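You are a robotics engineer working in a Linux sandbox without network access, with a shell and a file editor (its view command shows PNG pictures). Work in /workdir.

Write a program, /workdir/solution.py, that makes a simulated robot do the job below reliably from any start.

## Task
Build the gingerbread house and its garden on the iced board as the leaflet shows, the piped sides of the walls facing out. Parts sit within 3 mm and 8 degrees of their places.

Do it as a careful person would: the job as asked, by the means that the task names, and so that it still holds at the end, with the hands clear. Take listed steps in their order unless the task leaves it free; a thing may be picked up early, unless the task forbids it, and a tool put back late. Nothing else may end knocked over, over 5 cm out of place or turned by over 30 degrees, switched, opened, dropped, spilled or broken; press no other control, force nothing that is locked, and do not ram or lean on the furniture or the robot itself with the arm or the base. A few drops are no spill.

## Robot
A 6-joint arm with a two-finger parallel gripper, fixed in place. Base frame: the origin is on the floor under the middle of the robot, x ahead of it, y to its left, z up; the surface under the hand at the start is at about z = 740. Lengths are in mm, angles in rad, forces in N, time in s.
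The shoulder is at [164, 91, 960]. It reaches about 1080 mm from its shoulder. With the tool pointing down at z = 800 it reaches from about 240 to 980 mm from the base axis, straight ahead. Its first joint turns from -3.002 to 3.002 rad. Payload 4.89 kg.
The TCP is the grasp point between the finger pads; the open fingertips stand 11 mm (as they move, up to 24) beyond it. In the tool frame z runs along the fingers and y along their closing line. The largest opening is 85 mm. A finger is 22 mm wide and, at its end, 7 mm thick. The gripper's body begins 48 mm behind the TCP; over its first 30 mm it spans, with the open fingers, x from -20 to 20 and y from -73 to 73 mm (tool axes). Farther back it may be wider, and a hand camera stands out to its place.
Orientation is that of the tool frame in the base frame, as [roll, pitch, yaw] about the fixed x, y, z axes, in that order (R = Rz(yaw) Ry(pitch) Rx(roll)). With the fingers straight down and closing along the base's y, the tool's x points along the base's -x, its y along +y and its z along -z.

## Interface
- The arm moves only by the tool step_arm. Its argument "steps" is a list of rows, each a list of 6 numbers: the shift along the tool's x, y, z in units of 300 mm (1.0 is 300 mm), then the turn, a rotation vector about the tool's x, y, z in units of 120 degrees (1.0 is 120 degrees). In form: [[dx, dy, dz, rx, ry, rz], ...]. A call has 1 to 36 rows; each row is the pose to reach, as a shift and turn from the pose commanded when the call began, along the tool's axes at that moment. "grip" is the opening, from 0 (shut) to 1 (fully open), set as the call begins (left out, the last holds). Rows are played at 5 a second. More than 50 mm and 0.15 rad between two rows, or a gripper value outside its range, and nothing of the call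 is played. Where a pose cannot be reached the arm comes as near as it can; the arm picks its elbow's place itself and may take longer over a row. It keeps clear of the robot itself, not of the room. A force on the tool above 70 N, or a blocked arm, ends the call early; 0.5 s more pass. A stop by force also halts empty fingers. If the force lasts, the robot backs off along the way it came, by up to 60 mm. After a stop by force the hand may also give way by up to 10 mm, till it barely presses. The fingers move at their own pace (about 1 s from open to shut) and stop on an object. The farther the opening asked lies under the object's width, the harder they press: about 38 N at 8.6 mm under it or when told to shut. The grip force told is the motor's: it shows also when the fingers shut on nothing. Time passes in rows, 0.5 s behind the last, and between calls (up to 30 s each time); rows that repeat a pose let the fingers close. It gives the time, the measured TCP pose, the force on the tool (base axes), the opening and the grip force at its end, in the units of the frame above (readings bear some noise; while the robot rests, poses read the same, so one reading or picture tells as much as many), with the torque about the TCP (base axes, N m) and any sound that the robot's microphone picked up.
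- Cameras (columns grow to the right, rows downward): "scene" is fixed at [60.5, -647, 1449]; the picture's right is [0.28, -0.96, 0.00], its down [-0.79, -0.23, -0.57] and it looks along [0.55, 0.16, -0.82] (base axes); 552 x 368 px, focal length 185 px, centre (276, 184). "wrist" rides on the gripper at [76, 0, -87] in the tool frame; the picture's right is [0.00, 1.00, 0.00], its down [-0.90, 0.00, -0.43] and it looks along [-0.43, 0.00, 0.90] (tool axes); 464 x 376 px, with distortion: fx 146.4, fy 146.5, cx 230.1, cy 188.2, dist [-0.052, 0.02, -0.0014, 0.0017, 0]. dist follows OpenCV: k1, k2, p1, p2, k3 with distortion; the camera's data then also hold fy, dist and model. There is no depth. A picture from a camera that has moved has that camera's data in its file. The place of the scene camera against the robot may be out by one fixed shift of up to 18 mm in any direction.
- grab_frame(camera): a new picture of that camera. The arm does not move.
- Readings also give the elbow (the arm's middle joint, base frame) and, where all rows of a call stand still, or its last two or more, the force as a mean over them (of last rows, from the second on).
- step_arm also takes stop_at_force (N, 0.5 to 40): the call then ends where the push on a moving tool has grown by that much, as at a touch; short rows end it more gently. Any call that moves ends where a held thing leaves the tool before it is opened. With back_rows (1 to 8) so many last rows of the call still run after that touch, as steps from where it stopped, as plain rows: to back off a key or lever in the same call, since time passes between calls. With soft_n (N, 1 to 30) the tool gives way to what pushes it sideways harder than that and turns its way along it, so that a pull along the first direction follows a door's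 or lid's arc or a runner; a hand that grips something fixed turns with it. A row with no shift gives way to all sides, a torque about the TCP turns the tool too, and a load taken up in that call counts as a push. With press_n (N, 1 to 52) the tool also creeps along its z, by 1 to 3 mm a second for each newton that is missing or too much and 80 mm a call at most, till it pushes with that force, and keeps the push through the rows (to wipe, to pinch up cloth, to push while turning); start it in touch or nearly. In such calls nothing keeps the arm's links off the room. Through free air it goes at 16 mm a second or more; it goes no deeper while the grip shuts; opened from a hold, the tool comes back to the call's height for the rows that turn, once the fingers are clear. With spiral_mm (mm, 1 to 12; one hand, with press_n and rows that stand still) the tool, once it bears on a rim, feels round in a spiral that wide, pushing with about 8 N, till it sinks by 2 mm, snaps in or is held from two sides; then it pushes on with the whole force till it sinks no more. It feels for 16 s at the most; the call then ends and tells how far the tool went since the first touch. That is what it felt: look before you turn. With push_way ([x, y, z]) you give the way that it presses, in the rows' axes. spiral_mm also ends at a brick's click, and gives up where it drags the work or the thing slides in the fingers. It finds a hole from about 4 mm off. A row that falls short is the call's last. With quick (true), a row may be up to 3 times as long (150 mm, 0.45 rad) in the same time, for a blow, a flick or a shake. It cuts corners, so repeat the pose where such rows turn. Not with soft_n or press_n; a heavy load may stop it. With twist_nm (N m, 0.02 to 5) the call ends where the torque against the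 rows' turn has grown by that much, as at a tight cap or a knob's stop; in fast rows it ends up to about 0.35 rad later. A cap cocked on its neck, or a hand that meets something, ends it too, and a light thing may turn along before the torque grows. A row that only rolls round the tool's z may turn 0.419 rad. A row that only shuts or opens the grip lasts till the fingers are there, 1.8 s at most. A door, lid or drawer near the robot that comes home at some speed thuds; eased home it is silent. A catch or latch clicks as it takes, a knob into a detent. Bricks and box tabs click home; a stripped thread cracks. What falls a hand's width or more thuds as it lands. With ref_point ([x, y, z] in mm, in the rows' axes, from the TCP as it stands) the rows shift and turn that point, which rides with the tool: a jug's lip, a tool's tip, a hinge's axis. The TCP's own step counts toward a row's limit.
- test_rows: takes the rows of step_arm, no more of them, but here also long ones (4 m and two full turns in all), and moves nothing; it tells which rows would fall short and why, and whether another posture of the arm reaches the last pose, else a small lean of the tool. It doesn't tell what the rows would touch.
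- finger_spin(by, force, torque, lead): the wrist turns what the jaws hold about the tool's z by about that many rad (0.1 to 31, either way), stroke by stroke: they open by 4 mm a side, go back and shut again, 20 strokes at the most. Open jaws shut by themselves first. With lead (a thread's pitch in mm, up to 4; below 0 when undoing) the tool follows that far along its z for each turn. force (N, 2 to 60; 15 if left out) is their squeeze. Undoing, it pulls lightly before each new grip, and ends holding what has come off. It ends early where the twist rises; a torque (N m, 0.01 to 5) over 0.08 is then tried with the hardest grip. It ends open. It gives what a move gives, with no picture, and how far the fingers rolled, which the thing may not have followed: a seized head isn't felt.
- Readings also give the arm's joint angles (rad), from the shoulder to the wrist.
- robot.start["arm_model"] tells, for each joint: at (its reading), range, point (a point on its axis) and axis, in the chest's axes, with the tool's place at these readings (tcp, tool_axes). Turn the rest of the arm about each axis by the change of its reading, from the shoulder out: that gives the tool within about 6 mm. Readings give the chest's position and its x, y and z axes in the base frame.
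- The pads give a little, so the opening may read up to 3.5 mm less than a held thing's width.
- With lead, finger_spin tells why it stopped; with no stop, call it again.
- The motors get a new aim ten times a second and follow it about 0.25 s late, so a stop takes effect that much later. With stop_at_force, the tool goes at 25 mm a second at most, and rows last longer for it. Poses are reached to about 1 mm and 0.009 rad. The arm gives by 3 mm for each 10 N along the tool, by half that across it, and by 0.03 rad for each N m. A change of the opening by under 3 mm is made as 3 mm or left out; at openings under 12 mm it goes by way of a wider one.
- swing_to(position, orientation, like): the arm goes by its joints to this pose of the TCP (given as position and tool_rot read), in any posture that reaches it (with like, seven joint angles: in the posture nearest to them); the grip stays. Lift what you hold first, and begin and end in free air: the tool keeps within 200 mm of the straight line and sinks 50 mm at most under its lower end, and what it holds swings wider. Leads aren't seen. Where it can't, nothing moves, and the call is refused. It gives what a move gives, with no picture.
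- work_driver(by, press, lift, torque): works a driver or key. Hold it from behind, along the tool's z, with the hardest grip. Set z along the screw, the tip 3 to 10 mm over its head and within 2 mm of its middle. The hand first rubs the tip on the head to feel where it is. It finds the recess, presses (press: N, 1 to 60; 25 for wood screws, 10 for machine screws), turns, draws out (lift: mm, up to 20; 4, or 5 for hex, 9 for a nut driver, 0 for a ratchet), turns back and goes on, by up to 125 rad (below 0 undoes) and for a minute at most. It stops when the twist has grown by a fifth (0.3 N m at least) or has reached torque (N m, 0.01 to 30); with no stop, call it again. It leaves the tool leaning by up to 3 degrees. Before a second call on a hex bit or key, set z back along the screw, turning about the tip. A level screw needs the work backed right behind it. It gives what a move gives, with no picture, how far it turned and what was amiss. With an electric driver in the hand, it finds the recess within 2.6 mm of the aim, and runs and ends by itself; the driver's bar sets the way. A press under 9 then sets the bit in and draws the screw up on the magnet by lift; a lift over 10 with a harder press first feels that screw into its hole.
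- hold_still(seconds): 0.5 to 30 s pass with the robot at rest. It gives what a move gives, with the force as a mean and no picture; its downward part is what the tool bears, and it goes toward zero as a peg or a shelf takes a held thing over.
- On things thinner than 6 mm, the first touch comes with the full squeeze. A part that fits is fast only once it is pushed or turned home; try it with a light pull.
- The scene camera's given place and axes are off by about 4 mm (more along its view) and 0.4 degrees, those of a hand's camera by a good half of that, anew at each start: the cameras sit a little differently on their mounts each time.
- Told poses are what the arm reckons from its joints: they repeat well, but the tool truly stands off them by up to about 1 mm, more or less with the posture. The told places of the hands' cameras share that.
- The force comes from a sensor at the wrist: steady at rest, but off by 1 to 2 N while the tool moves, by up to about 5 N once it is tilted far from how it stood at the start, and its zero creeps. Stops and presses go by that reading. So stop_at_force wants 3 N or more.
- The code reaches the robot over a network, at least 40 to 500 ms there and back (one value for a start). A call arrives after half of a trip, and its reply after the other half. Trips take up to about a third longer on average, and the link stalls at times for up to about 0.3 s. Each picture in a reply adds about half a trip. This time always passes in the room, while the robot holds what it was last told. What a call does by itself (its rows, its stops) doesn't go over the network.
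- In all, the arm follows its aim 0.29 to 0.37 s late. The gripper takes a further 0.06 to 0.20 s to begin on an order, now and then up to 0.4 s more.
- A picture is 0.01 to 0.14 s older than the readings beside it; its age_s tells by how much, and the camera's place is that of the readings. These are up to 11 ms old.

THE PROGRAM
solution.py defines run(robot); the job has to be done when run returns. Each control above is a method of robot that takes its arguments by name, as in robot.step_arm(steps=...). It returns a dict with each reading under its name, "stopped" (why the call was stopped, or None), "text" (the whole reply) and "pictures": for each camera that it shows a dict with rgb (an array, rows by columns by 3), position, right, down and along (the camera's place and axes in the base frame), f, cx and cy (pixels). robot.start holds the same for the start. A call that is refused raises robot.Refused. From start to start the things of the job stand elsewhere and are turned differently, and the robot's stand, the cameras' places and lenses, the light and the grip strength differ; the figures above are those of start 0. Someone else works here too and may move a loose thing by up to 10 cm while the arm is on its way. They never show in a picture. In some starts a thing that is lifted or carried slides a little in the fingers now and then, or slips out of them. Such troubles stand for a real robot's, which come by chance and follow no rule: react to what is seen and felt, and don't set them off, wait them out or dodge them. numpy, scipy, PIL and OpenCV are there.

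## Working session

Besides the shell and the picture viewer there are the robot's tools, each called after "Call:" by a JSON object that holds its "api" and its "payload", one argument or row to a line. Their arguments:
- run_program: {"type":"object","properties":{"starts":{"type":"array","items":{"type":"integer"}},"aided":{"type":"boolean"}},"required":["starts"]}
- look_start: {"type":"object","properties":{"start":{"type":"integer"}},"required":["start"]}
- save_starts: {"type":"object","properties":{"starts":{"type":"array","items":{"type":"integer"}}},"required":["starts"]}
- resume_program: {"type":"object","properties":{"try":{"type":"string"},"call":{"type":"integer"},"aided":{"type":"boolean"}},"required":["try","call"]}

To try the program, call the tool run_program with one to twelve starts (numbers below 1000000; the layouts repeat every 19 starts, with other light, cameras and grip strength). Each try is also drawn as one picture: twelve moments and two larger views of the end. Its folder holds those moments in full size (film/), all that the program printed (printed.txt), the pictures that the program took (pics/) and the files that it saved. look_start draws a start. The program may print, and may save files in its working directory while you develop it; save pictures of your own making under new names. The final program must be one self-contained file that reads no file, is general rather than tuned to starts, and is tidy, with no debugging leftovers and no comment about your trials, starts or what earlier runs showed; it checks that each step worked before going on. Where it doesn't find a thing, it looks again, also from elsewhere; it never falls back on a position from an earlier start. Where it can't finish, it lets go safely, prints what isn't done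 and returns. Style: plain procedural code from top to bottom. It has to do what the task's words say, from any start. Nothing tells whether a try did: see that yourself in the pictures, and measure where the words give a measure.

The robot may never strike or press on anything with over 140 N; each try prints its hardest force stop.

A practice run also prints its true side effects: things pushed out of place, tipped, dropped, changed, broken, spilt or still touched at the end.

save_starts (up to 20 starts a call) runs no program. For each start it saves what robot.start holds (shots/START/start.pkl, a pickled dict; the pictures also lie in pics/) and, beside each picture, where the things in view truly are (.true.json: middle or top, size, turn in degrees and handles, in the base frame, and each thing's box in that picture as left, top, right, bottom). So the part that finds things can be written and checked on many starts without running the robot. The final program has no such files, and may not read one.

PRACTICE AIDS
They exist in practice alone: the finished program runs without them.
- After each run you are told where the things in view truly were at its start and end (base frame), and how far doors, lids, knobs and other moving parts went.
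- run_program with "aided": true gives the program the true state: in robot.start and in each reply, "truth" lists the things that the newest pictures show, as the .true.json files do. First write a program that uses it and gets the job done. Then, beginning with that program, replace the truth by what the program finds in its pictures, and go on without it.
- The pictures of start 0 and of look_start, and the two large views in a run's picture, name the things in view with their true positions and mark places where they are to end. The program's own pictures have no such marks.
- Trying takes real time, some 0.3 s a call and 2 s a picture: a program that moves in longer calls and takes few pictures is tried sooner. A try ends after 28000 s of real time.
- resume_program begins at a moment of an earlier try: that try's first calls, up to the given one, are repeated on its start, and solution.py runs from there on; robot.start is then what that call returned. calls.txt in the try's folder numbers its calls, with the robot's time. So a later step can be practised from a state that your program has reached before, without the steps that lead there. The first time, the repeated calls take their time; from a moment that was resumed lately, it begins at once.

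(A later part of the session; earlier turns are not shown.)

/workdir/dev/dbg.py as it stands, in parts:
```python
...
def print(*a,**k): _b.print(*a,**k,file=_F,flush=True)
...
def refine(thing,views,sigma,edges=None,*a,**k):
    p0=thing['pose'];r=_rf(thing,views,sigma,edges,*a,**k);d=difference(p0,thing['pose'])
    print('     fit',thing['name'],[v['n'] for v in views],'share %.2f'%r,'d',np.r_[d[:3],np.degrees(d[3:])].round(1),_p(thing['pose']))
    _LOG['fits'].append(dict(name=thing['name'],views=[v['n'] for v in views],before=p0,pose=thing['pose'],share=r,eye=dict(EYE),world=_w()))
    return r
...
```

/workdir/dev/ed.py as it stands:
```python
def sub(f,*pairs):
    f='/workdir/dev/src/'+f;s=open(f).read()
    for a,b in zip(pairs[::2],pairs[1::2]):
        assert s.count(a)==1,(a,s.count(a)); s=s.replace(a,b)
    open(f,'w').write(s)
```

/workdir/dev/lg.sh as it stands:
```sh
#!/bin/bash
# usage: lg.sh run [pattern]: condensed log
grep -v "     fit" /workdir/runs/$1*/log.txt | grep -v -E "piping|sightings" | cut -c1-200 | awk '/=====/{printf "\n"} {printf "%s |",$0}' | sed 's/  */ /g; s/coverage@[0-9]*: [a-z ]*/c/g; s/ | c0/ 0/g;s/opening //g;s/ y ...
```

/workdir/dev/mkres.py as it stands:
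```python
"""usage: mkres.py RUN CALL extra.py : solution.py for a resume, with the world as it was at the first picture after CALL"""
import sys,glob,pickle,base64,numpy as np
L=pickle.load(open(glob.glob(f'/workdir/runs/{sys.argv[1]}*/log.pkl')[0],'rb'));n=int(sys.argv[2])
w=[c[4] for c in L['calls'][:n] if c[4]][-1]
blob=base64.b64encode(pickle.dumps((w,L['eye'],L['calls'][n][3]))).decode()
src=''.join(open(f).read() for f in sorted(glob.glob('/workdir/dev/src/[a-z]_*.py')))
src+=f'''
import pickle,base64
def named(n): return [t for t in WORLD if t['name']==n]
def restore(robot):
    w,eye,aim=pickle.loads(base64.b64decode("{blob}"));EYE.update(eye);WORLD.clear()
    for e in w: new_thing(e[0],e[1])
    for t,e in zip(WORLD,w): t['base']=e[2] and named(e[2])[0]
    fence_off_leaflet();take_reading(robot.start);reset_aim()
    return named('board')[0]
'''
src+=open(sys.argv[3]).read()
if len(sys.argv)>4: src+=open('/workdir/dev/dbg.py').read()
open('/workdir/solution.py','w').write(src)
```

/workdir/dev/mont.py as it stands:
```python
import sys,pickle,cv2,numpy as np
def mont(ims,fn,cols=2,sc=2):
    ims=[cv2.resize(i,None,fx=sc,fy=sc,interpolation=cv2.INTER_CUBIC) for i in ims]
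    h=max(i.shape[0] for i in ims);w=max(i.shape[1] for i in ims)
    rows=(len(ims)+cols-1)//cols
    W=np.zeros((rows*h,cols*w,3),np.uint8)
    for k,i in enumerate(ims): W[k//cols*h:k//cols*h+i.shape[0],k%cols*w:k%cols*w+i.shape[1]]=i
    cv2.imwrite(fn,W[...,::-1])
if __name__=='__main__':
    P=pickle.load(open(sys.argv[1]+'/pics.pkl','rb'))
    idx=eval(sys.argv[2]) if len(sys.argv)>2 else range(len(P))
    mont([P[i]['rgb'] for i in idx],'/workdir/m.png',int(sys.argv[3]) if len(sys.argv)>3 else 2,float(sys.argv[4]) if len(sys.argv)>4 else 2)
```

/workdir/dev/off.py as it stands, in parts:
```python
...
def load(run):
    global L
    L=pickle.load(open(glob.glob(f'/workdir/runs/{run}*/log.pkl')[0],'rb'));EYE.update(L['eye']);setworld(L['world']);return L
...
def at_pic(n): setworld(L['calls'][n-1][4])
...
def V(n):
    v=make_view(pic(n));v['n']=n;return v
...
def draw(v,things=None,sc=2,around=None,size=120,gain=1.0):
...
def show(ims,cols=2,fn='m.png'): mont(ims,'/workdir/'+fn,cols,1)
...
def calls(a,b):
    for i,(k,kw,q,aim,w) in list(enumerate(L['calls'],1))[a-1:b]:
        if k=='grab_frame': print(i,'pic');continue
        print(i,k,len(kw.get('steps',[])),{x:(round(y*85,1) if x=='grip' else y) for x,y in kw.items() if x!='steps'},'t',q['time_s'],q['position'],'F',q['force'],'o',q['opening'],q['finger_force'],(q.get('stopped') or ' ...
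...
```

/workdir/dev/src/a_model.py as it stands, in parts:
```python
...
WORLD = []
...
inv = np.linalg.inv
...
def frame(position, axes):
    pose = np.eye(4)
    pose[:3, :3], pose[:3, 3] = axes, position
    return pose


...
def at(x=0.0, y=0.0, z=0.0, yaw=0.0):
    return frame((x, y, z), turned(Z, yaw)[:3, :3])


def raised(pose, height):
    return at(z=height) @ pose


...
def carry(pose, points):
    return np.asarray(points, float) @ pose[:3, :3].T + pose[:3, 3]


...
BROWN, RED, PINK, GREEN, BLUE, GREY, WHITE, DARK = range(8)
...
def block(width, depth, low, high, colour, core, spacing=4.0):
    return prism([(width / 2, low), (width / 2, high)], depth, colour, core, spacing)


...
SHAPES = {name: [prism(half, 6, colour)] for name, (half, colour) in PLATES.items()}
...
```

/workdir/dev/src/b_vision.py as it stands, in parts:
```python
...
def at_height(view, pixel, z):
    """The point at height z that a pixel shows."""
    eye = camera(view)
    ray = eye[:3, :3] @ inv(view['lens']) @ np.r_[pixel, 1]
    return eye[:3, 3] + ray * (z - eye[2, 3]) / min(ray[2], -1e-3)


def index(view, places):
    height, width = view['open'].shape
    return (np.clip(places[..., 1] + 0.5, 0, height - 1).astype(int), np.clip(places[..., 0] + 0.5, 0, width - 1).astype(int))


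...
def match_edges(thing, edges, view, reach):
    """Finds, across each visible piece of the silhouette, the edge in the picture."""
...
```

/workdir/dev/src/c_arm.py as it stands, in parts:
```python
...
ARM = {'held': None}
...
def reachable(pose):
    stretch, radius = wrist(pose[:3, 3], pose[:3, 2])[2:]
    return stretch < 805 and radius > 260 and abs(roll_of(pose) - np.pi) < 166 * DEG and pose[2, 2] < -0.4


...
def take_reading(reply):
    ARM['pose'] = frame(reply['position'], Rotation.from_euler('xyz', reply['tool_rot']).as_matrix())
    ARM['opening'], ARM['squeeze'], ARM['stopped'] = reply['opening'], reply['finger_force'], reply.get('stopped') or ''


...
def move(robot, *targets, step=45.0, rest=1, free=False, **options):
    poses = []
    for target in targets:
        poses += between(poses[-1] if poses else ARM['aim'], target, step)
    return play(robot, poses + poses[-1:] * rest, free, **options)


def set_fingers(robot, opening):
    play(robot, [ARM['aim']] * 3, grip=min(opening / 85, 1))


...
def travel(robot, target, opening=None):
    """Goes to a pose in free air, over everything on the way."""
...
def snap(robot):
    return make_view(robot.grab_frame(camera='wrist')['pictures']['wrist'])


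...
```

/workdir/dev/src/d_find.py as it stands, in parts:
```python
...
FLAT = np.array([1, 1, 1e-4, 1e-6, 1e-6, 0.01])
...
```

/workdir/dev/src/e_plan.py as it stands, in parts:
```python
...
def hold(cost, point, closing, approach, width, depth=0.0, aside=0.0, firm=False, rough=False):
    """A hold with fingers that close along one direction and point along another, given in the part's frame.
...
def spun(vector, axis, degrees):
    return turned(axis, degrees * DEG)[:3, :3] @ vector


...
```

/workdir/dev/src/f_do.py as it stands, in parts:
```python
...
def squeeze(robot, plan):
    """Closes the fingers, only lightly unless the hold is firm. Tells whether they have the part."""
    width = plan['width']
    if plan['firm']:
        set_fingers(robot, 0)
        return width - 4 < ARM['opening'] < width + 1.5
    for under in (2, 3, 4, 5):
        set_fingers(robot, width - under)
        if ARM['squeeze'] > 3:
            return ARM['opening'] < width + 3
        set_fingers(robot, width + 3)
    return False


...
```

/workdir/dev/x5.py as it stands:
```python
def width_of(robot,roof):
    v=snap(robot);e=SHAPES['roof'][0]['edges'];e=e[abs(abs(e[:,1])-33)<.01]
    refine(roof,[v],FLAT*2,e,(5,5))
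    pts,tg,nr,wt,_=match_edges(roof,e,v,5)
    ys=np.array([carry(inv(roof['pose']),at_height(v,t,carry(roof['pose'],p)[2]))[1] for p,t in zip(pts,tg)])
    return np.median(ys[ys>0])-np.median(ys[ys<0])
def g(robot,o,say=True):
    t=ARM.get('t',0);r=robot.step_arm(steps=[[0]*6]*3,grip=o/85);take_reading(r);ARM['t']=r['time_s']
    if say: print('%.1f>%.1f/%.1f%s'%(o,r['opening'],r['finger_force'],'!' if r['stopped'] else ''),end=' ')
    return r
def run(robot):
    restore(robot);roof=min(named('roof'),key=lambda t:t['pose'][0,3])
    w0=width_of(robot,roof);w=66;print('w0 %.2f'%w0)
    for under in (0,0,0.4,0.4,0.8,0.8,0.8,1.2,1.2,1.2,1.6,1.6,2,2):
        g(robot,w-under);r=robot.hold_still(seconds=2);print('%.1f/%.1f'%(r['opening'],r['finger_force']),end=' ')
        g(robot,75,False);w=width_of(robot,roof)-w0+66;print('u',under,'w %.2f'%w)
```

Call:
{"api": "resume_program", "payload": {
  "try": "022_start238",
  "call": 154
}}

```text
start 238: the program ran to its end; ended at 437 s after 57 calls; force stops 0; side effects: none; picture: runs/027_start238/film.png
truly, at the start (base frame, mm): iced board middle [618.0, -501.0, 750.0], turned 129.0 degrees; biscuit door middle [658.0, -249.0, 769.0], turned -134.0 degrees; ridge biscuit middle [218.0, -630.0, 762.0], turned -129.0 degrees; biscuit chimney middle [750.0, -57.0, 771.0], turned 59.0 degrees; iced snowman middle [354.0, -540.0, 775.0], turned -129.0 degrees; biscuit wall middle [806.0, -176.0, 777.0], turned -134.0 degrees; doorway gable middle [845.0, -221.0, 789.0], turned -134.0 degrees; roof biscuit middle [646.0, -49.0, 764.0], turned -114.0 degrees; forked tree half middle [752.0, -318.0, 779.0], turned -134.0 degrees; pointed tree half middle [708.0, -277.0, 784.0], turned -134.0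 degrees; biscuit fence middle [773.0, -130.0, 763.0], turned -134.0 degrees; biscuit wall middle [300.0, -696.0, 777.0], turned -129.0 degrees; window gable middle [350.0, -729.0, 789.0], turned -129.0 degrees; roof biscuit middle [145.0, -576.0, 764.0], turned -117.0 degrees; forked tree half middle [435.0, -624.0, 779.0], turned -129.0 degrees; pointed tree half middle [388.0, -586.0, 784.0], turned -129.0 degrees
truly, at the end (base frame, mm): iced board middle [618.0, -501.0, 750.0], turned 129.0 degrees; ridge biscuit middle [218.0, -630.0, 762.0], turned -129.0 degrees; biscuit chimney middle [750.0, -57.0, 771.0], turned 59.0 degrees; iced snowman middle [354.0, -540.0, 775.0], turned -129.0 degrees; biscuit wall middle [603.0, -562.0, 783.0], turned 39.0 degrees; doorway gable middle [609.0, -507.0, 805.0], turned 129.0 degrees; roof biscuit middle [646.0, -49.0, 764.0], turned -114.0 degrees; forked tree half middle [752.0, -318.0, 779.0], turned -134.0 degrees; pointed tree half middle [708.0, -277.0, 784.0], turned -134.0 degrees; biscuit fence middle [773.0, -130.0, 763.0], turned -134.0 degrees; biscuit wall middle [555.0, -502.0, 783.0], turned -141.0 degrees; window gable middle [548.0, -557.0, 805.0], turned -52.0 degrees; roof biscuit middle [145.0, -576.0, 764.0], turned -117.0 degrees; forked tree half middle [435.0, -624.0, 779.0], turned -129.0 degrees; pointed tree half middle [388.0, -586.0, 784.0], turned -129.0 degrees; gingerbread man middle [314.0, -591.0, 778.0], turned -129.0 degrees
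w0 66.60
66.0>66.5/0.1 66.5/0.1 u 0 w 66.01
66.0>66.5/0.1 66.5/0.0 u 0 w 66.04
65.6>66.0/0.9 66.0/1.0 u 0.4 w 66.00
65.6>66.0/0.8 66.0/0.5 u 0.4 w 66.02
65.2>66.0/0.0 66.0/0.1 u 0.8 w 66.10
65.3>66.0/0.0 66.0/0.2 u 0.8 w 66.09
65.3>66.0/0.2 66.0/0.1 u 0.8 w 66.06
64.9>65.5/2.2 65.5/2.3 u 1.2 w 66.03
64.8>66.0/1.3 66.0/1.1 u 1.2 w 65.99
64.8>65.5/2.7 65.5/2.5 u 1.2 w 66.02
64.4>65.5/3.6 65.5/3.6 u 1.6 w 65.95
64.3>65.5/4.4 65.5/3.9 u 1.6 w 66.05
64.0>65.5/4.0 65.5/4.2 u 2 w 66.05
64.1>65.5/4.2 65.5/4.4 u 2 w 66.07
```

```bash
cd /workdir && python - <<'E'
s=open('dev/x5.py').read()
s=s[:s.index('def run')].replace("61","61").replace("match_edges(roof,e,v,5)","match_edges(roof,e,v,9)").replace("refine(roof,[v],FLAT*2,e,(5,5))","")+'''
def run(robot):
    restore(robot);roof=min(named('roof'),key=lambda t:t['pose'][0,3])
    w0=width_of(robot,roof);w=66
    for k in range(64):
        under=(2,1.1)[k%2]
        t=ARM.get('t',0);r=g(robot,w-under,False);dt=r['time_s']-t
        g(robot,75,False);v=width_of(robot,roof)-w0+66
        if w-v>.25 or r['stopped'] or r['finger_force']>7: print('\\n[%d] u%.1f %.1f>%.1f/%.1f%s dt %.1f w %.1f>%.1f'%(k,under,w-under,r['opening'],r['finger_force'],'!' if r['stopped'] else '',dt,w,v))
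        else: print('%.1f'%r['finger_force'],end=' ')
        w=v
        if w<56: break
'''
open('dev/x5.py','w').write(s)
E
python dev/mkres.py 022_start238 154 dev/x5.py
```

```text
(no output)
```

Call:
{"api": "resume_program", "payload": {
  "try": "022_start238",
  "call": 154
}}

```text
start 238: the program ran to its end; ended at 529 s after 142 calls; force stops 0; side effects: gh roof1 broken; picture: runs/028_start238/film.png
truly, at the start (base frame, mm): iced board middle [618.0, -501.0, 750.0], turned 129.0 degrees; biscuit door middle [658.0, -249.0, 769.0], turned -134.0 degrees; ridge biscuit middle [218.0, -630.0, 762.0], turned -129.0 degrees; biscuit chimney middle [750.0, -57.0, 771.0], turned 59.0 degrees; iced snowman middle [354.0, -540.0, 775.0], turned -129.0 degrees; biscuit wall middle [806.0, -176.0, 777.0], turned -134.0 degrees; doorway gable middle [845.0, -221.0, 789.0], turned -134.0 degrees; roof biscuit middle [646.0, -49.0, 764.0], turned -114.0 degrees; forked tree half middle [752.0, -318.0, 779.0], turned -134.0 degrees; pointed tree half middle [708.0, -277.0, 784.0], turned -134.0 degrees; biscuit fence middle [773.0, -130.0, 763.0], turned -134.0 degrees; biscuit wall middle [300.0, -696.0, 777.0], turned -129.0 degrees; window gable middle [350.0, -729.0, 789.0], turned -129.0 degrees; roof biscuit middle [145.0, -576.0, 764.0], turned -117.0 degrees; forked tree half middle [435.0, -624.0, 779.0], turned -129.0 degrees; pointed tree half middle [388.0, -586.0, 784.0], turned -129.0 degrees
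truly, at the end (base frame, mm): iced board middle [618.0, -501.0, 750.0], turned 129.0 degrees; ridge biscuit middle [218.0, -630.0, 762.0], turned -129.0 degrees; biscuit chimney middle [750.0, -57.0, 771.0], turned 59.0 degrees; iced snowman middle [354.0, -540.0, 775.0], turned -129.0 degrees; biscuit wall middle [603.0, -562.0, 783.0], turned 39.0 degrees; doorway gable middle [609.0, -507.0, 805.0], turned 129.0 degrees; roof biscuit middle [646.0, -49.0, 764.0], turned -114.0 degrees; forked tree half middle [752.0, -318.0, 779.0], turned -134.0 degrees; pointed tree half middle [708.0, -277.0, 784.0], turned -134.0 degrees; biscuit fence middle [773.0, -130.0, 763.0], turned -134.0 degrees; biscuit wall middle [555.0, -502.0, 783.0], turned -141.0 degrees; window gable middle [548.0, -557.0, 805.0], turned -52.0 degrees; roof biscuit middle [145.0, -577.0, 764.0], turned -117.0 degrees; forked tree half middle [435.0, -624.0, 779.0], turned -129.0 degrees; pointed tree half middle [388.0, -586.0, 784.0], turned -129.0 degrees; gingerbread man middle [314.0, -591.0, 778.0], turned -129.0 degrees

[0] u2.0 64.0>68.5/2.0! dt 350.4 w 66.0>63.1
0.1 
[2] u2.0 61.0>61.5/0.0! dt 2.1 w 63.0>62.2
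0.3 2.5 0.8 
[6] u2.0 60.1>60.8/0.0! dt 2.0 w 62.1>61.7
0.8 
[8] u2.0 59.6>59.5/0.2! dt 2.2 w 61.6>59.1
2.1 3.1 1.3 3.3 1.0 2.7 1.2 2.8 1.3 3.2 1.0 
[20] u2.0 57.0>58.5/3.1! dt 2.1 w 59.0>59.2
1.2 3.3 1.1 3.3 1.4 2.6 2.2 2.7 1.1 3.1 1.0 3.2 1.6 3.1 1.0 3.1 1.4 3.1 1.1 3.0 1.2 3.1 1.3 
[44] u2.0 56.9>57.5/0.1! dt 2.4 w 58.9>56.9
0.7 
[46] u2.0 54.9>60.0/0.5! dt 2.6 w 56.9>55.5
```

```bash
cd /workdir && cat > dev/x5.py <<'E'
def width_of(robot,roof,w):
    SHAPES['roof'][0]=block(116,w,0,6,BROWN,6)
    v=snap(robot);e=SHAPES['roof'][0]['edges'];e=e[abs(abs(e[:,1])-w/2)<.01]
    pts,tg,nr,wt,_=match_edges(roof,e,v,7)
    ys=np.array([carry(inv(roof['pose']),at_height(v,t,carry(roof['pose'],p)[2]))[1] for p,t in zip(pts,tg)])
    return np.median(ys[ys>0])-np.median(ys[ys<0])
def g(robot,o,rows=None,**k):
    t=ARM.get('t',0);r=robot.step_arm(steps=rows or [[0]*6]*3,grip=o/85,**k);take_reading(r);ARM['t']=r['time_s'];r['dt']=r['time_s']-t
    return r
def run(robot):
    restore(robot);roof=min(named('roof'),key=lambda t:t['pose'][0,3])
    w0=width_of(robot,roof,66);w=66;res={}
    for k in range(70):
        m='ABCDE'[k%5]
        if m=='A': g(robot,w+1.1);r=g(robot,w-2)
        if m=='B': r=g(robot,w-3)
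        if m=='C': r=g(robot,w-2,[[0.002*s,0,0,0,0,0] for s in (1,0,1,0,1,0)])
        if m=='D': g(robot,w-1.1);r=g(robot,w-3.1)
        if m=='E': r=g(robot,w-1.5)
        g(robot,w+9);v=width_of(robot,roof,w)-w0+66
        res.setdefault(m,[]).append('%.1f%s%s'%(r['finger_force'],'!' if r['stopped'] else '','(%.1f)'%(w-v) if w-v>.25 else ''))
        w=v
        if w<35: break
    for m in res: print(m,*res[m])
    print(w)
E
python dev/mkres.py 022_start238 154 dev/x5.py
```

```text
(no output)
```

Call:
{"api": "resume_program", "payload": {
  "try": "022_start238",
  "call": 154
}}

```text
start 238: the program ran to its end; ended at 660 s after 239 calls; force stops 0; side effects: gh roof1 broken; gh roof1 is still touched; picture: runs/029_start238/film.png
truly, at the start (base frame, mm): iced board middle [618.0, -501.0, 750.0], turned 129.0 degrees; biscuit door middle [658.0, -249.0, 769.0], turned -134.0 degrees; ridge biscuit middle [218.0, -630.0, 762.0], turned -129.0 degrees; biscuit chimney middle [750.0, -57.0, 771.0], turned 59.0 degrees; iced snowman middle [354.0, -540.0, 775.0], turned -129.0 degrees; biscuit wall middle [806.0, -176.0, 777.0], turned -134.0 degrees; doorway gable middle [845.0, -221.0, 789.0], turned -134.0 degrees; roof biscuit middle [646.0, -49.0, 764.0], turned -114.0 degrees; forked tree half middle [752.0, -318.0, 779.0], turned -134.0 degrees; pointed tree half middle [708.0, -277.0, 784.0], turned -134.0 degrees; biscuit fence middle [773.0, -130.0, 763.0], turned -134.0 degrees; biscuit wall middle [300.0, -696.0, 777.0], turned -129.0 degrees; window gable middle [350.0, -729.0, 789.0], turned -129.0 degrees; roof biscuit middle [145.0, -576.0, 764.0], turned -117.0 degrees; forked tree half middle [435.0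, -624.0, 779.0], turned -129.0 degrees; pointed tree half middle [388.0, -586.0, 784.0], turned -129.0 degrees
truly, at the end (base frame, mm): iced board middle [618.0, -501.0, 750.0], turned 129.0 degrees; ridge biscuit middle [218.0, -630.0, 762.0], turned -129.0 degrees; biscuit chimney middle [750.0, -57.0, 771.0], turned 59.0 degrees; biscuit wall middle [603.0, -562.0, 783.0], turned 39.0 degrees; doorway gable middle [609.0, -507.0, 805.0], turned 129.0 degrees; roof biscuit middle [646.0, -49.0, 764.0], turned -114.0 degrees; forked tree half middle [752.0, -318.0, 779.0], turned -134.0 degrees; pointed tree half middle [708.0, -277.0, 784.0], turned -134.0 degrees; biscuit fence middle [773.0, -130.0, 763.0], turned -134.0 degrees; biscuit wall middle [555.0, -502.0, 783.0], turned -141.0 degrees; window gable middle [548.0, -557.0, 805.0], turned -52.0 degrees; roof biscuit middle [145.0, -577.0, 764.0], turned -117.0 degrees; forked tree half middle [435.0, -624.0, 779.0], turned -129.0 degrees; pointed tree half middle [388.0, -586.0, 784.0], turned -129.0 degrees; gingerbread man middle [314.0, -591.0, 778.0], turned -129.0 degrees; biscuit fence middle [251.0, -669.0, 763.0], turned -129.0 degrees
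A 1.3!(3.4) 0.4(1.0) 6.7 6.5 11.3(0.3) 39.0(1.3) 36.4 37.5 38.3 37.8(0.6) 38.5 37.7 37.5 37.7
B 6.8(0.4) 8.0 11.6 12.8 12.7(1.5) 38.4(1.2) 37.6 38.2 37.0 38.1 38.6 37.9 37.5 37.6
C 5.2 5.7 7.2 6.8 16.1(3.4) 35.4(0.6) 38.0 38.0 38.0 38.2 38.1 37.8 38.5 37.9
D 11.8 12.0 2.4(2.4) 13.2(0.3) 22.4(8.6) 36.2 37.3 38.1 37.7 38.1 37.7 37.6 37.7 37.9
E 3.7 4.1 3.9(0.3) 7.2 36.4(4.2) 37.3 37.9 38.3 38.4 38.1(0.4) 38.4 37.8 38.3 38.2
36.41894158789398
```

```bash
cd /workdir && python - <<'E'
s=open('dev/x5.py').read()
s=s[:s.index('def run')]+'''
def run(robot):
    restore(robot)
    for o,n in ((63,22),(62,16),(61,10)):
        print('\\n',o,end=': ')
        for k in range(n):
            r=g(robot,o);print('%.1f/%.1f%s'%(r['opening'],r['finger_force'],'!' if r['stopped'] else ''),end=' ')
            g(robot,75)
            if r['stopped']: break
'''
open('dev/x5.py','w').write(s)
E
python dev/mkres.py 022_start238 154 dev/x5.py
```

```text
(no output)
```

Call:
{"api": "resume_program", "payload": {
  "try": "022_start238",
  "call": 154
}}

```text
start 238: the program ran to its end; ended at 520 s after 96 calls; force stops 0; side effects: none; picture: runs/030_start238/film.png
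truly, at the start (base frame, mm): iced board middle [618.0, -501.0, 750.0], turned 129.0 degrees; biscuit door middle [658.0, -249.0, 769.0], turned -134.0 degrees; ridge biscuit middle [218.0, -630.0, 762.0], turned -129.0 degrees; biscuit chimney middle [750.0, -57.0, 771.0], turned 59.0 degrees; iced snowman middle [354.0, -540.0, 775.0], turned -129.0 degrees; biscuit wall middle [806.0, -176.0, 777.0], turned -134.0 degrees; doorway gable middle [845.0, -221.0, 789.0], turned -134.0 degrees; roof biscuit middle [646.0, -49.0, 764.0], turned -114.0 degrees; forked tree half middle [752.0, -318.0, 779.0], turned -134.0 degrees; pointed tree half middle [708.0, -277.0, 784.0], turned -134.0 degrees; biscuit fence middle [773.0, -130.0, 763.0], turned -134.0 degrees; biscuit wall middle [300.0, -696.0, 777.0], turned -129.0 degrees; window gable middle [350.0, -729.0, 789.0], turned -129.0 degrees; roof biscuit middle [145.0, -576.0, 764.0], turned -117.0 degrees; forked tree half middle [435.0, -624.0, 779.0], turned -129.0 degrees; pointed tree half middle [388.0, -586.0, 784.0], turned -129.0 degrees
truly, at the end (base frame, mm): iced board middle [618.0, -501.0, 750.0], turned 129.0 degrees; ridge biscuit middle [218.0, -630.0, 762.0], turned -129.0 degrees; biscuit chimney middle [750.0, -57.0, 771.0], turned 59.0 degrees; iced snowman middle [354.0, -540.0, 775.0], turned -129.0 degrees; biscuit wall middle [603.0, -562.0, 783.0], turned 39.0 degrees; doorway gable middle [609.0, -507.0, 805.0], turned 129.0 degrees; roof biscuit middle [646.0, -49.0, 764.0], turned -114.0 degrees; forked tree half middle [752.0, -318.0, 779.0], turned -134.0 degrees; pointed tree half middle [708.0, -277.0, 784.0], turned -134.0 degrees; biscuit fence middle [773.0, -130.0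, 763.0], turned -134.0 degrees; biscuit wall middle [555.0, -502.0, 783.0], turned -141.0 degrees; window gable middle [548.0, -557.0, 805.0], turned -52.0 degrees; roof biscuit middle [144.0, -577.0, 764.0], turned -117.0 degrees; forked tree half middle [435.0, -624.0, 779.0], turned -129.0 degrees; pointed tree half middle [388.0, -586.0, 784.0], turned -129.0 degrees; gingerbread man middle [314.0, -591.0, 778.0], turned -129.0 degrees

 63: 64.8/9.8 64.8/10.7 65.2/6.8 65.2/7.9 65.2/8.7 64.8/9.2 64.8/9.8 65.2/6.1 65.2/7.7 65.2/8.2 64.8/9.7 64.8/10.5 65.2/6.6 65.2/7.9 65.2/7.6 64.8/9.8 64.8/10.7 65.2/6.5 65.2/7.8 65.2/8.5 64.8/10.4 64.8/10.6 
 62: 64.8/11.9 64.8/11.3 64.8/11.8 64.8/12.0 64.8/11.3 64.8/12.1 64.8/11.8 64.8/11.4 64.8/12.0 64.8/11.9 64.8/12.0 64.8/12.0 64.8/11.8 64.8/11.6 64.8/11.3 64.8/11.8 
 61: 64.5/15.7 64.5/16.1 64.5/16.1 64.5/16.1 64.5/15.5 64.5/15.9 64.5/16.0 64.5/16.7 64.5/16.2 64.5/15.8
```

```bash
cd /workdir && python - <<'E'
s=open('dev/x5.py').read()
s=s[:s.index('def run')]+'''
def series(robot,wide,asks):
    for o,n in asks:
        print('\\n',o,end=': ')
        for k in range(n):
            r=g(robot,o);print('%.1f/%.1f%s'%(r['opening'],r['finger_force'],'!' if r['stopped'] else ''),end=' ')
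            g(robot,wide)
def run(robot):
    restore(robot);roof,other=sorted(named('roof'),key=lambda t:t['pose'][0,3])
    series(robot,75,((62,1),(60,2),(59,2),(62,1),(58,2),(62,1),(57,2),(62,1)))
    move(robot,raised(ARM['aim'],40))
    for t,h,asks in ((other,hold(0,9*Z,Y,spun(-Z,Y,15),18,aside=-6),((14,14),(13,8),(12,3),(14,1))),(named('chimney')[0],hold(0,4*Z,X,-Z,22,4),((18.5,12),(18,8),(17,3),(18.5,1)))):
        tool=[p for p in (t['pose']@h['hand'],t['pose']@(h['hand']*(-1,-1,1,1))) if reachable(p)][0]
        travel(robot,tool@at(z=-40),h['width']+9);move(robot,tool,step=5,rest=2,free=True,stop_at_force=5)
        series(robot,h['width']+9,asks);move(robot,tool@at(z=-40))
'''
open('dev/x5.py','w').write(s)
E
python dev/mkres.py 022_start238 154 dev/x5.py
```

```text
(no output)
```

Call:
{"api": "resume_program", "payload": {
  "try": "022_start238",
  "call": 154
}}

```text
start 238: the program ran to its end; ended at 591 s after 131 calls; force stops 0; side effects: gh roof1 broken; picture: runs/031_start238/film.png
truly, at the start (base frame, mm): iced board middle [618.0, -501.0, 750.0], turned 129.0 degrees; biscuit door middle [658.0, -249.0, 769.0], turned -134.0 degrees; ridge biscuit middle [218.0, -630.0, 762.0], turned -129.0 degrees; biscuit chimney middle [750.0, -57.0, 771.0], turned 59.0 degrees; iced snowman middle [354.0, -540.0, 775.0], turned -129.0 degrees; biscuit wall middle [806.0, -176.0, 777.0], turned -134.0 degrees; doorway gable middle [845.0, -221.0, 789.0], turned -134.0 degrees; roof biscuit middle [646.0, -49.0, 764.0], turned -114.0 degrees; forked tree half middle [752.0, -318.0, 779.0], turned -134.0 degrees; pointed tree half middle [708.0, -277.0, 784.0], turned -134.0 degrees; biscuit fence middle [773.0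, -130.0, 763.0], turned -134.0 degrees; biscuit wall middle [300.0, -696.0, 777.0], turned -129.0 degrees; window gable middle [350.0, -729.0, 789.0], turned -129.0 degrees; roof biscuit middle [145.0, -576.0, 764.0], turned -117.0 degrees; forked tree half middle [435.0, -624.0, 779.0], turned -129.0 degrees; pointed tree half middle [388.0, -586.0, 784.0], turned -129.0 degrees
truly, at the end (base frame, mm): iced board middle [618.0, -501.0, 750.0], turned 129.0 degrees; ridge biscuit middle [218.0, -630.0, 762.0], turned -129.0 degrees; biscuit chimney middle [750.0, -58.0, 771.0], turned 59.0 degrees; iced snowman middle [354.0, -540.0, 775.0], turned -129.0 degrees; biscuit wall middle [603.0, -562.0, 783.0], turned 39.0 degrees; doorway gable middle [609.0, -507.0, 805.0], turned 129.0 degrees; roof biscuit middle [645.0, -49.0, 764.0], turned -115.0 degrees; forked tree half middle [752.0, -318.0, 779.0], turned -134.0 degrees; pointed tree half middle [708.0, -277.0, 784.0], turned -134.0 degrees; gingerbread man middle [704.0, -202.0, 778.0], turned -134.0 degrees; biscuit fence middle [773.0, -130.0, 763.0], turned -134.0 degrees; pink lollipop middle [529.0, -162.0, 746.0], turned 152.0 degrees; biscuit wall middle [555.0, -502.0, 783.0], turned -141.0 degrees; window gable middle [548.0, -557.0, 805.0], turned -52.0 degrees; roof biscuit middle [145.0, -576.0, 764.0], turned -117.0 degrees; forked tree half middle [435.0, -624.0, 779.0], turned -129.0 degrees

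 62: 64.8/11.5 
 60: 64.5/19.7 64.0/19.1 
 59: 62.8/20.6 62.8/19.4 
 62: 64.0/6.0 
 58: 62.5/21.6 62.5/20.1 
 62: 63.5/1.1! 
 57: 59.2/11.3 59.5/9.4 
 62: 62.0/0.0 
 14: 17.2/12.1 17.2/12.3 17.2/12.3 17.2/12.1 17.2/12.4 17.2/12.4 17.2/11.7 17.2/12.0 17.2/12.3 17.2/12.3 17.2/12.3 17.2/12.5 17.2/12.3 17.2/12.3 
 13: 17.2/15.5 17.2/16.7 17.2/16.1 17.2/16.5 17.2/16.4 17.2/16.5 17.2/16.5 17.2/16.3 
 12: 16.5/22.1 16.5/20.4 16.5/16.5 
 14: 16.5/6.9 
 18.5: 21.2/12.0 21.5/12.0 21.2/12.0 21.2/12.0 21.2/11.9 21.2/11.9 21.2/12.2 21.2/12.3 21.2/11.8 21.2/12.7 21.2/12.2 21.2/11.9 
 18: 21.2/12.2 21.2/13.2 21.2/15.3 21.2/15.2 21.2/15.8 21.2/15.8 21.2/15.8 21.2/16.4 
 17: 21.2/20.0 21.2/20.7 21.2/20.1 
 18.5: 21.2/10.7
```

```bash
cd /workdir
cat dev/ed.py; python - <<'E'
exec(open('dev/ed.py').read())
sub('f_do.py','''    for under in (2, 3, 4, 5):
        set_fingers(robot, width - under)
        if ARM['squeeze'] > 3:
            return ARM['opening'] < width + 3
        set_fingers(robot, width + 3)
    return False''','''    for under in (3.8, 6.9):
        set_fingers(robot, width - under)
        if ARM['squeeze'] > 3.5:
            return ARM['opening'] < width + 3
    return False''')
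E
dev/lg.sh 022_start233 "" 1500 | cut -c1-1500
```

```text
def sub(f,*pairs):
    f='/workdir/dev/src/'+f;s=open(f).read()
    for a,b in zip(pairs[::2],pairs[1::2]):
        assert s.count(a)==1,(a,s.count(a)); s=s.replace(a,b)
    open(f,'w').write(s)
 search_base@2: board True | search_base@15: grey rack True cpu 6 | search_base@19: blue rack True cpu 5 0.71 0.71 | examine@28: roof (69.1,-711.3,754.0 148.3/0.0) None 0.70 0.70 | examine@33: roof (666.0,-144.2,754.0 80.4/0.0) None 0.73 0.73 | examine@38: lollipop (749.3,-465.4,748.9 -34.0/80.2) None 0.75 0.75 | examine@42: lollipop (391.7,-392.4,748.9 133.3/80.2) None 0.61 0.37 0.61 0.37 | examine@46: chimney (539.5,-240.7,772.8 157.5/0.1) None |
===== wall 46 0.85 | plan 1.7 w6| take@54: 5.2 force 30.1 | sink@60: 5.7 xy [ 0.2 -0.2] 0.80 | build@66: done [1.1 0.5] |
===== wall 66 0.79 | plan 1.7 w6| take@74: 4.8 force 30.1 | ! 76 stopped in row 7: the held thing left the tool; the commanded pose is [] | DROP-wall (734.8,-372.2,901.6 -158.9/179.8) 0.53 0.59 0.55 0.58 0.66 0.65 0.66 0.65 0.65 0.66 | examine@89: wall (762.8,-302.8,755.0 -142.5/0.1) None cpu 14 | seek@89: seek-wall cpu 16 | choose_plan@89: det-wall | plan 5.3 w6| take@93: 4.8 force 30.0 | sink@98: 1.1 xy [ 0.1 -0.6] 0.60 0.50 0.49 0.60 0.69 0.67 0.57 0.67 0.54 0.59 | examine@108: wall (776.5,-288.5,744.1 45.1/0.3) blue rack cpu 11 | plan 1.8 w6| take@112: 4.8 force 30.2 | sink@118: 23.3 xy [ 1. -1.1] | spiral@119: ok | sink@121: 20.9 xy [0.1 0.9] 0.81 | build@127: done [1. 0.5] cpu 29 |
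===== window gable 127 0.81 | plan 2.0 w6| take@135: 4.8 force 30.4 | sink@140: 0.0 xy [-0. 0.] 0.80 | build@146: done [0.8 0.2] |
===== doorway gable 146 0.78 | plan 1.8 w6| take@154: 4.3 force 30.3 | DROP-door (815.6,-334.7,840.1 45.2/179.6) 0.47 0.34 0.45 0.45 0.64 0.47 0.64 0.48 | examine@173: doorway gable (815.5,-334.5,744.1 45.2/0.2) blue rack cpu 10 | seek@173: seek-door cpu 14 | plan 2.0 w6| take@177: 4.3 force 30.6 | sink@182: 0.0 xy [0.3 0.1] 0.76 | build@188: done [1.5 0.2] cpu 15 |
===== door 188 0.59 | plan 3.8 w6| take@196: 4.8 force 30.1 | sink@201: -0.1 xy [0.1 0.1] 0.68 | build@207: done [0.5 0.2] |
===== roof 207 0.71 0.71 | examine@211: roof (69.0,-711.4,754.0 148.4/0.0) None | plan 7.5 w66| take@215: 65.7 force 4.0 | ! 217 stopped in row 15: the held thing left the tool; the commanded pose is [] | DROP-roof (548.1,-669.3,898.8 -45.0/140.8) 0.66 0.70 | examine@226: roof (486.7,-661.2,760.0 140.3/0.0) None | seek@226: seek-roof | plan 9.0 w66| take@230: 65.7 force 4.6 | sink@235: -0.5 xy [-0.1 -0.5] 0.69 | build@241: done [0.7 1.2] cpu 6 |
===== roof 241 0.69 0.69 | examine@246: roof (665.9,-144.2,754.0 80.5/0.0) None | plan 7.7 w66| take@250: 65.7 force 3.4 | sink@255: 0.1 xy [-0.1 0.6] 0.70 | build@261: done [1.2 1.2] |
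===== ridge 261 0.79 | plan 6.5 w6| take@270: 5.2 force 30.0 | sink@275: 0.3 xy [0.2 0.6] 0.86 | build@282: done [1.1 0.5] |
===== chimney 282 0.61 0.48 0.61 0.58 | examine@286: chimney (539.7,-240.9,771.5 157.5/0.0) None | plan 1.2 w22| take@290: 21.6 force 3.8 | sink@295: 0.1 xy [ 0. -0.4] | c1.00 | build@302: done [1.2 0.4] cpu 4 |
===== forked tree 302 0.91 | plan 1.8 w6| take@311: 4.3 force 30.9 | sink@316: 0.4 xy [0.1 0. ] 0.79 | build@322: done [0.6 0.4] |
===== forked tree 322 0.83 | plan 1.8 w6| take@330: 4.8 force 30.8 | sink@335: 0.1 xy [ 0. -0.3] 0.77 | build@341: done [0.5 0.2] |
===== pointed tree 341 0.94 | plan 5.5 w6| take@349: 4.8 force 30.6 | ! 351 stopped in row 5: the held thing left the tool; the commanded pose is [] | DROP-poin (362.6,-718.4,860.2 61.1/179.9) 0.79 0.39 0.70 0.32 0.90 0.36 0.90 0.36 | examine@364: pointed tree (328.9,-717.1,744.0 -135.3/0.0) grey rack cpu 6 | seek@364: seek-poin cpu 6 | plan 5.5 w6| take@368: 4.8 force 30.5 | sink@373: -0.2 xy [0.4 0.1] 0.80 | build@379: done [0.7 0.3] cpu 9 |
===== pointed tree 379 0.87 | plan 5.8 w6| take@388: 5.2 force 31.0 | sink@393: -0.3 xy [ 0.2 -0.1] 0.80 | build@399: done [0.6 0.6] |
===== snowman 399 | c1.00 | plan 1.8 w6| c1.00 | take@407: 4.8 force 30.4 | sink@412: -0.1 xy [ 0.4 -0.1] | c1.00 | build@418: done [1.2 0.6] |
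===== man 418 0.77 | plan 2.0 w6| take@426: 4.3 force 30.3 | sink@431: -0.2 xy [-0.1 -0.1] 0.70 | build@437: done [0.9 0.9] |
===== man 437 0.67 | plan 1.8 w6| take@445: 5.2 force 30.6 | sink@450: 0.0 xy [-0.3 0.1] 0.69 | build@456: done [0.6 0.4] |
===== lollipop 456 0.73 0.73 | examine@460: lollipop (391.7,-392.5,748.9 133.2/80.2) None | plan 12.4 w18| take@464: 17.6 force 32.8 | sink@469: 0.2 xy [-0.1 -0.5] 0.68 0.68 | take@479: 17.2 force 32.5 | straighten@482: str 0.70 | build@486: done [0. 0.1] cpu 4 |
===== lollipop 486 0.76 0.76 | examine@490: lollipop (749.3,-465.1,748.9 -33.8/80.2) None | choose_plan@490: det-loll cpu 8 | plan 22.2 w50| take@503: miss-loll 0.02 0.73 | examine@507: lollipop (765.8,-471.6,748.9 -9.1/80.2) None | plan 14.7 w18| take@511: 17.2 force 33.1 | sink@516: -0.8 xy [ 0.3 -0.2] 0.75 | build@522: done [0.2 0.5] cpu 13 |
===== fence 522 0.81 | plan 3.1 w6| take@531: 4.8 force 30.5 | sink@536: -0.1 xy [-0.2 -0.1] 0.71 | build@542: done [0.5 0.1] |
===== fence 542 0.66 | plan 3.1 w6| take@550: 5.2 force 31.4 | sink@557: 18.6 xy [ 0.2 -0.4] | ! 558 stopped in row 5: it sank and bears again, or is held from two sides; [] | spiral@558: ok | sink@560: 10.3 xy [-0.4 -1.4] | confirm@566: unconf-fenc 0.17 0.14 0.67 0.69 0.60 0.60 0.68 0.66 | examine@574: fence (589.8,-423.7,759.1 -133.9/28.0) None cpu 7 | choose_plan@574: det-fenc | plan 4.7 w6| take@578: 5.2 force 31.4 | sink@584: 0.8 xy [ 0.5 -0.6] 0.65 0.62 0.65 0.61 0.62 0.58 0.46 0.54 | examine@594: fence (775.8,-289.2,744.0 -135.3/0.5) blue rack cpu 5 | plan 3.1 w6| take@598: 5.2 force 31.7 |Stopped: the arm is blocked |Not in place: fence |EVENTS DROP-wall seek-wall det-wall DROP-door seek-door DROP-roof seek-roof DROP-poin seek-poin str det-loll miss-loll unconf-fenc det-fenc |
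```

```bash
cd /workdir && python -c "
exec(open('dev/off.py').read()); load('022_start233'); calls(54,62);calls(112,123); calls(490,504); calls(550,561); calls(578,610)" | cut -c1-175; grep -E "fit board" runs/022_start233/log.txt | cut -c1-140 | awk '{print $3,$4,$(NF-4),$(NF-2)}' | tr '\n' ';' | cut -c1-3000
```

```text
54 step_arm 3 {'grip': 0.0} t 154.7 [230.1, -816.5, 799.7] F [0.9, -0.8, 0.1] o 5.2 30.1 
55 step_arm 2 {} t 155.9 [230.1, -816.4, 815.3] F [1.1, -0.4, -0.5] o 5.2 30.7 
56 step_arm 18 {} t 160.4 [559.4, -666.0, 829.6] F [0.7, -0.6, 0.1] o 5.2 30.3 
57 pic
58 step_arm 2 {} t 162.1 [559.3, -666.3, 827.4] F [0.9, -0.4, -0.1] o 5.2 30.4 
59 step_arm 10 {'stop_at_force': 4} t 164.3 [559.4, -666.3, 811.8] F [0.6, 0.0, 0.4] o 5.2 30.3 stopped in row 8: the force on the tool changed by
60 step_arm 5 {'stop_at_force': 4} t 165.6 [559.4, -666.3, 811.3] F [0.4, -0.4, -0.7] o 5.2 30.2 stopped in row 3: the force on the tool changed by
61 step_arm 3 {'grip': 15.0} t 167.4 [559.4, -666.2, 811.5] F [0.8, -0.5, -0.1] o 14.8 0.0 
62 step_arm 3 {} t 168.9 [559.5, -666.4, 851.5] F [0.6, -0.4, -0.3] o 14.8 0.1 
112 step_arm 3 {'grip': 0.0} t 295.6 [776.7, -288.8, 799.7] F [1.7, 0.0, 0.5] o 4.8 30.2 
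113 step_arm 2 {} t 296.8 [776.6, -288.8, 815.0] F [1.2, -0.6, -0.5] o 4.8 30.2 
114 step_arm 18 {} t 301.3 [614.8, -613.3, 828.8] F [0.6, -0.2, 0.1] o 4.8 29.7 
115 pic
116 step_arm 2 {} t 302.9 [614.3, -613.2, 828.9] F [2.4, -1.0, 3.0] o 4.8 30.1 
117 step_arm 10 {'stop_at_force': 4} t 304.1 [614.4, -613.7, 828.8] F [1.6, -1.0, 1.1] o 4.8 30.1 stopped in row 3: the force on the tool changed by
118 step_arm 11 {'stop_at_force': 4} t 305.4 [614.3, -613.7, 828.9] F [1.0, -1.2, 0.4] o 4.8 29.7 stopped in row 3: the force on the tool changed by
119 step_arm 5 {'press_n': 6, 'spiral_mm': 4, 'push_way': [-0.0017588380223697777, 0.0007584016141436176, 0.9999981656562189]} t 322.9 [613.4, -615.2, 826.8] F [-1.2, 3.9, 8.7
120 step_arm 10 {'stop_at_force': 4} t 324.2 [613.5, -615.1, 826.7] F [-1.1, 0.9, 2.7] o 4.8 29.8 stopped in row 3: the force on the tool changed by
121 step_arm 10 {'stop_at_force': 4} t 325.5 [613.4, -614.7, 826.5] F [0.2, 0.0, 1.5] o 4.8 29.8 stopped in row 3: the force on the tool changed by
122 step_arm 3 {'grip': 15.0} t 327.1 [613.8, -614.8, 826.4] F [0.6, -0.3, 0.4] o 14.8 0.0 
123 step_arm 3 {} t 328.6 [613.9, -615.1, 866.4] F [1.1, -0.4, -0.1] o 14.8 0.0 
490 pic
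491 step_arm 6 {'grip': 59.0} t 1132.7 [763.1, -457.2, 802.8] F [1.2, -0.1, 0.4] o 59.6 0.1 
492 pic
493 step_arm 11 {'stop_at_force': 5} t 1136.0 [762.9, -456.6, 762.0] F [1.5, -0.5, 0.7] o 59.6 0.1 
494 step_arm 3 {'grip': 48.0} t 1137.9 [762.9, -456.6, 762.1] F [1.8, -0.7, 0.7] o 49.1 1.3 
495 step_arm 3 {'grip': 53.0} t 1139.5 [762.8, -456.6, 762.1] F [1.6, -0.8, 0.4] o 52.8 0.1 
496 step_arm 3 {'grip': 47.0} t 1141.3 [763.3, -456.8, 762.5] F [1.5, -1.7, 1.6] o 48.0 2.6 
497 step_arm 3 {'grip': 53.0} t 1143.0 [763.3, -456.8, 762.5] F [1.4, -0.8, 0.3] o 53.6 0.0 
498 step_arm 3 {'grip': 46.0} t 1144.8 [763.5, -457.3, 762.9] F [2.1, -2.6, 2.2] o 44.8 1.3 
499 step_arm 3 {'grip': 53.0} t 1146.5 [763.4, -456.9, 762.3] F [1.4, -0.8, 0.3] o 52.8 0.1 
500 step_arm 3 {'grip': 45.0} t 1148.1 [763.4, -456.8, 763.8] F [1.6, -0.1, 3.2] o 45.2 1.1 
501 step_arm 3 {'grip': 53.0} t 1150.2 [762.9, -456.7, 762.7] F [0.7, -0.7, 0.1] o 53.2 0.1 
502 step_arm 3 {'grip': 59.0} t 1151.8 [762.9, -456.8, 762.6] F [0.5, -0.8, 0.3] o 59.2 0.1 
503 step_arm 3 {} t 1153.3 [762.8, -456.9, 802.7] F [0.7, 0.0, -0.1] o 59.2 0.1 
504 step_arm 6 {} t 1155.4 [814.0, -498.0, 827.7] F [1.3, 0.1, 0.4] o 59.2 0.1 
550 step_arm 3 {'grip': 0.0} t 1250.0 [744.6, -242.6, 783.4] F [1.8, -0.9, 1.0] o 5.2 31.4 
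551 step_arm 3 {} t 1251.4 [744.5, -242.3, 799.4] F [0.7, -0.7, 0.2] o 5.2 31.3 
552 step_arm 12 {} t 1254.7 [548.2, -466.0, 813.2] F [0.7, -0.3, 0.0] o 5.2 30.7 
553 pic
554 step_arm 2 {} t 1256.3 [548.1, -466.1, 812.5] F [0.5, -0.8, 2.0] o 5.2 30.7 
555 step_arm 10 {'stop_at_force': 4} t 1257.7 [548.1, -466.0, 809.8] F [0.7, -0.5, 0.5] o 5.2 30.5 stopped in row 4: the force on the tool changed by
556 step_arm 10 {'stop_at_force': 4} t 1258.9 [547.9, -466.3, 808.5] F [0.5, -0.7, 0.7] o 5.2 30.9 stopped in row 3: the force on the tool changed by
557 step_arm 9 {'stop_at_force': 4} t 1260.1 [548.1, -466.2, 807.9] F [0.9, -0.2, -0.6] o 5.2 31.1 stopped in row 3: the force on the tool changed by
558 step_arm 5 {'press_n': 6, 'spiral_mm': 4, 'push_way': [-0.0028131373765038084, 4.1514024443933025e-05, 0.9999960422595114]} t 1264.1 [545.5, -468.2, 800.8] F [0.7, 0.1, 1.
559 step_arm 7 {'stop_at_force': 4} t 1265.4 [545.4, -469.2, 799.6] F [1.0, -0.5, 1.5] o 5.2 30.2 stopped in row 3: the force on the tool changed by
560 step_arm 6 {'stop_at_force': 4} t 1266.7 [545.4, -469.1, 799.6] F [1.1, 0.0, 1.4] o 5.2 30.4 stopped in row 3: the force on the tool changed by
561 step_arm 3 {'grip': 15.0} t 1268.5 [545.5, -468.8, 799.7] F [0.7, -0.5, 0.1] o 14.8 0.0 
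578 step_arm 3 {'grip': 0.0} t 1304.9 [599.9, -414.8, 799.8] F [0.1, -0.1, -0.3] o 5.2 31.4 
579 step_arm 2 {} t 1306.1 [599.6, -414.7, 815.2] F [0.3, -0.3, -0.8] o 5.2 31.0 
580 step_arm 12 {} t 1309.4 [771.1, -293.8, 809.7] F [1.2, -0.2, 1.4] o 5.2 31.7 
581 pic
582 step_arm 2 {} t 1311.0 [770.8, -294.3, 807.9] F [1.0, 0.1, 1.1] o 5.2 31.1 
583 step_arm 10 {'stop_at_force': 4} t 1313.0 [770.8, -294.3, 795.8] F [1.6, 0.7, 1.3] o 5.2 31.5 stopped in row 7: the force on the tool changed by
584 step_arm 6 {'stop_at_force': 4} t 1314.8 [770.8, -294.3, 787.1] F [1.3, -0.7, 1.1] o 5.2 31.3 stopped in row 6: the force on the tool changed by
585 step_arm 3 {'grip': 15.0} t 1316.5 [770.8, -294.3, 787.2] F [1.0, -0.9, 0.9] o 14.8 0.1 
586 step_arm 3 {} t 1317.9 [764.0, -301.7, 825.8] F [1.1, -0.5, 0.7] o 14.8 0.1 
587 step_arm 14 {} t 1321.6 [790.9, -381.6, 828.0] F [0.5, -0.5, 0.2] o 14.8 0.1 
588 pic
589 step_arm 25 {} t 1327.9 [761.0, -196.0, 828.3] F [0.2, 0.1, 0.0] o 14.8 0.1 
590 pic
591 step_arm 14 {} t 1333.4 [791.4, -197.3, 827.6] F [0.1, -0.3, -0.1] o 14.8 0.1 
592 pic
593 step_arm 5 {} t 1335.6 [868.8, -275.3, 828.1] F [0.2, -0.1, 0.4] o 14.8 0.1 
594 pic
595 step_arm 25 {'grip': 15.0} t 1345.1 [776.3, -290.0, 824.0] F [0.7, -0.4, -0.1] o 14.8 0.1 
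596 pic
597 step_arm 11 {'stop_at_force': 5} t 1348.5 [776.8, -290.0, 783.3] F [0.8, -0.7, 0.7] o 14.8 0.0 
598 step_arm 3 {'grip': 0.0} t 1350.3 [776.6, -289.8, 783.4] F [0.0, 0.0, 0.8] o 5.2 31.7 
599 step_arm 3 {} t 1351.8 [776.7, -289.9, 799.3] F [0.6, -0.5, -0.8] o 5.2 13.2 
600 step_arm 12 {} t 1355.1 [551.1, -465.2, 822.7] F [8.3, 4.7, 19.2] o 5.6 30.3 
601 step_arm 2 {} t 1356.4 [548.6, -465.4, 843.6] F [0.7, 0.0, -0.7] o 5.2 30.6 
602 step_arm 3 {} t 1357.8 [545.9, -469.0, 821.7] F [-2.4, -1.1, 36.6] o 5.2 30.6 
603 step_arm 2 {} t 1359.1 [545.6, -466.0, 834.6] F [0.8, -0.5, -0.1] o 5.2 30.9 
604 step_arm 20 {'stop_at_force': 4} t 1361.1 [545.8, -466.1, 821.3] F [1.1, -0.4, 1.1] o 5.2 30.7 stopped in row 7: the force on the tool changed by
605 step_arm 3 {'grip': 14.2} t 1362.8 [545.8, -466.0, 821.4] F [0.8, -0.2, 0.7] o 14.0 0.1 
606 step_arm 3 {} t 1364.2 [545.9, -465.2, 861.5] F [0.7, -0.1, 0.4] o 14.0 0.1 
607 step_arm 4 {} t 1365.9 [545.0, -465.7, 990.1] F [0.8, -0.3, 0.1] o 14.0 0.1 
[2] share (550.4,-605.1,740.0 -135.5;[4, 6, (551.3,-603.5,740.0 -135.6;[57] share (551.2,-603.6,740.0 -135.5;[64, 66] (551.6,-603.5,740.0 -135.6;[115] share (551.1,-603.5,740.0 -135.5;[125, 127] (550.7,-603.5,740.0 -135.5;[138] share (550.3,-603.7,740.0 -135.6;[144, 146] (550.4,-603.1,740.0 -135.5;[180] share (550.2,-603.1,740.0 -135.6;[186, 188] (550.6,-603.5,740.0 -135.6;[199] share (550.6,-603.7,740.0 -135.5;[205, 207] (550.6,-603.6,740.0 -135.5;[233] share (550.0,-603.9,740.0 -135.4;[239, 241] (550.8,-603.3,740.0 -135.5;[253] share (550.9,-603.2,740.0 -135.5;[259, 261] (550.5,-603.3,740.0 -135.5;[273] share (550.4,-603.6,740.0 -135.5;[279, 282] (550.5,-603.5,740.0 -135.6;[293] share (550.3,-603.5,740.0 -135.5;[299, 302] (550.7,-603.5,740.0 -135.5;[314] share (550.9,-603.4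,740.0 -135.5;[320, 322] (550.5,-603.5,740.0 -135.5;[333] share (550.3,-603.3,740.0 -135.4;[339, 341] (550.4,-603.0,740.0 -135.6;[371] share (550.7,-603.4,740.0 -135.5;[377, 379] (550.8,-603.8,740.0 -135.6;[391] share (549.9,-603.4,740.0 -135.5;[397, 399] (550.2,-603.3,740.0 -135.5;[410] share (550.4,-603.7,740.0 -135.5;[416, 418] (550.8,-604.0,740.0 -135.7;[429] share (550.4,-603.8,740.0 -135.6;[435, 437] (550.6,-604.0,740.0 -135.6;[448] share (550.2,-603.5,740.0 -135.4;[454, 456] (550.2,-603.3,740.0 -135.6;[467] share (549.9,-603.3,740.0 -135.6;[473, 475] (550.2,-603.8,740.0 -135.5;[484, 486] (550.5,-603.8,740.0 -135.5;[514] share (550.4,-603.2,740.0 -135.5;[520, 522] (550.3,-603.7,740.0 -135.5;[534] share (550.3,-604.0,740.0 -135.5;[540, 542] (550.6,-604.0,740.0 -135.6;[553] share (550.5,-603.6,740.0 -135.4;[564, 566] (550.3,-603.6,740.0 -135.5;
```

```bash
cd /workdir && python -c "
exec(open('dev/off.py').read()); load('022_start233')
ims=[]
for n in (57,115,534,553,581,564):
    at_pic(n); v=V(n); q=L['calls'][n-2][2]; tool=frame(q['position'],Rotation.from_euler('xyz',q['tool_rot']).as_matrix())
    pl=[p for p in L['plans'] if p['n']<n][-1]; t={'name':pl['name'],'pose':tool@inv(pl['plan']['hand']),'base':None}
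    WORLD[:]=[t]
    ims.append(draw(v,[t] if n!=564 else [],3,carry(tool,(0,0,30)),190))
show(ims,3)
"
```

```text
(no output)
```

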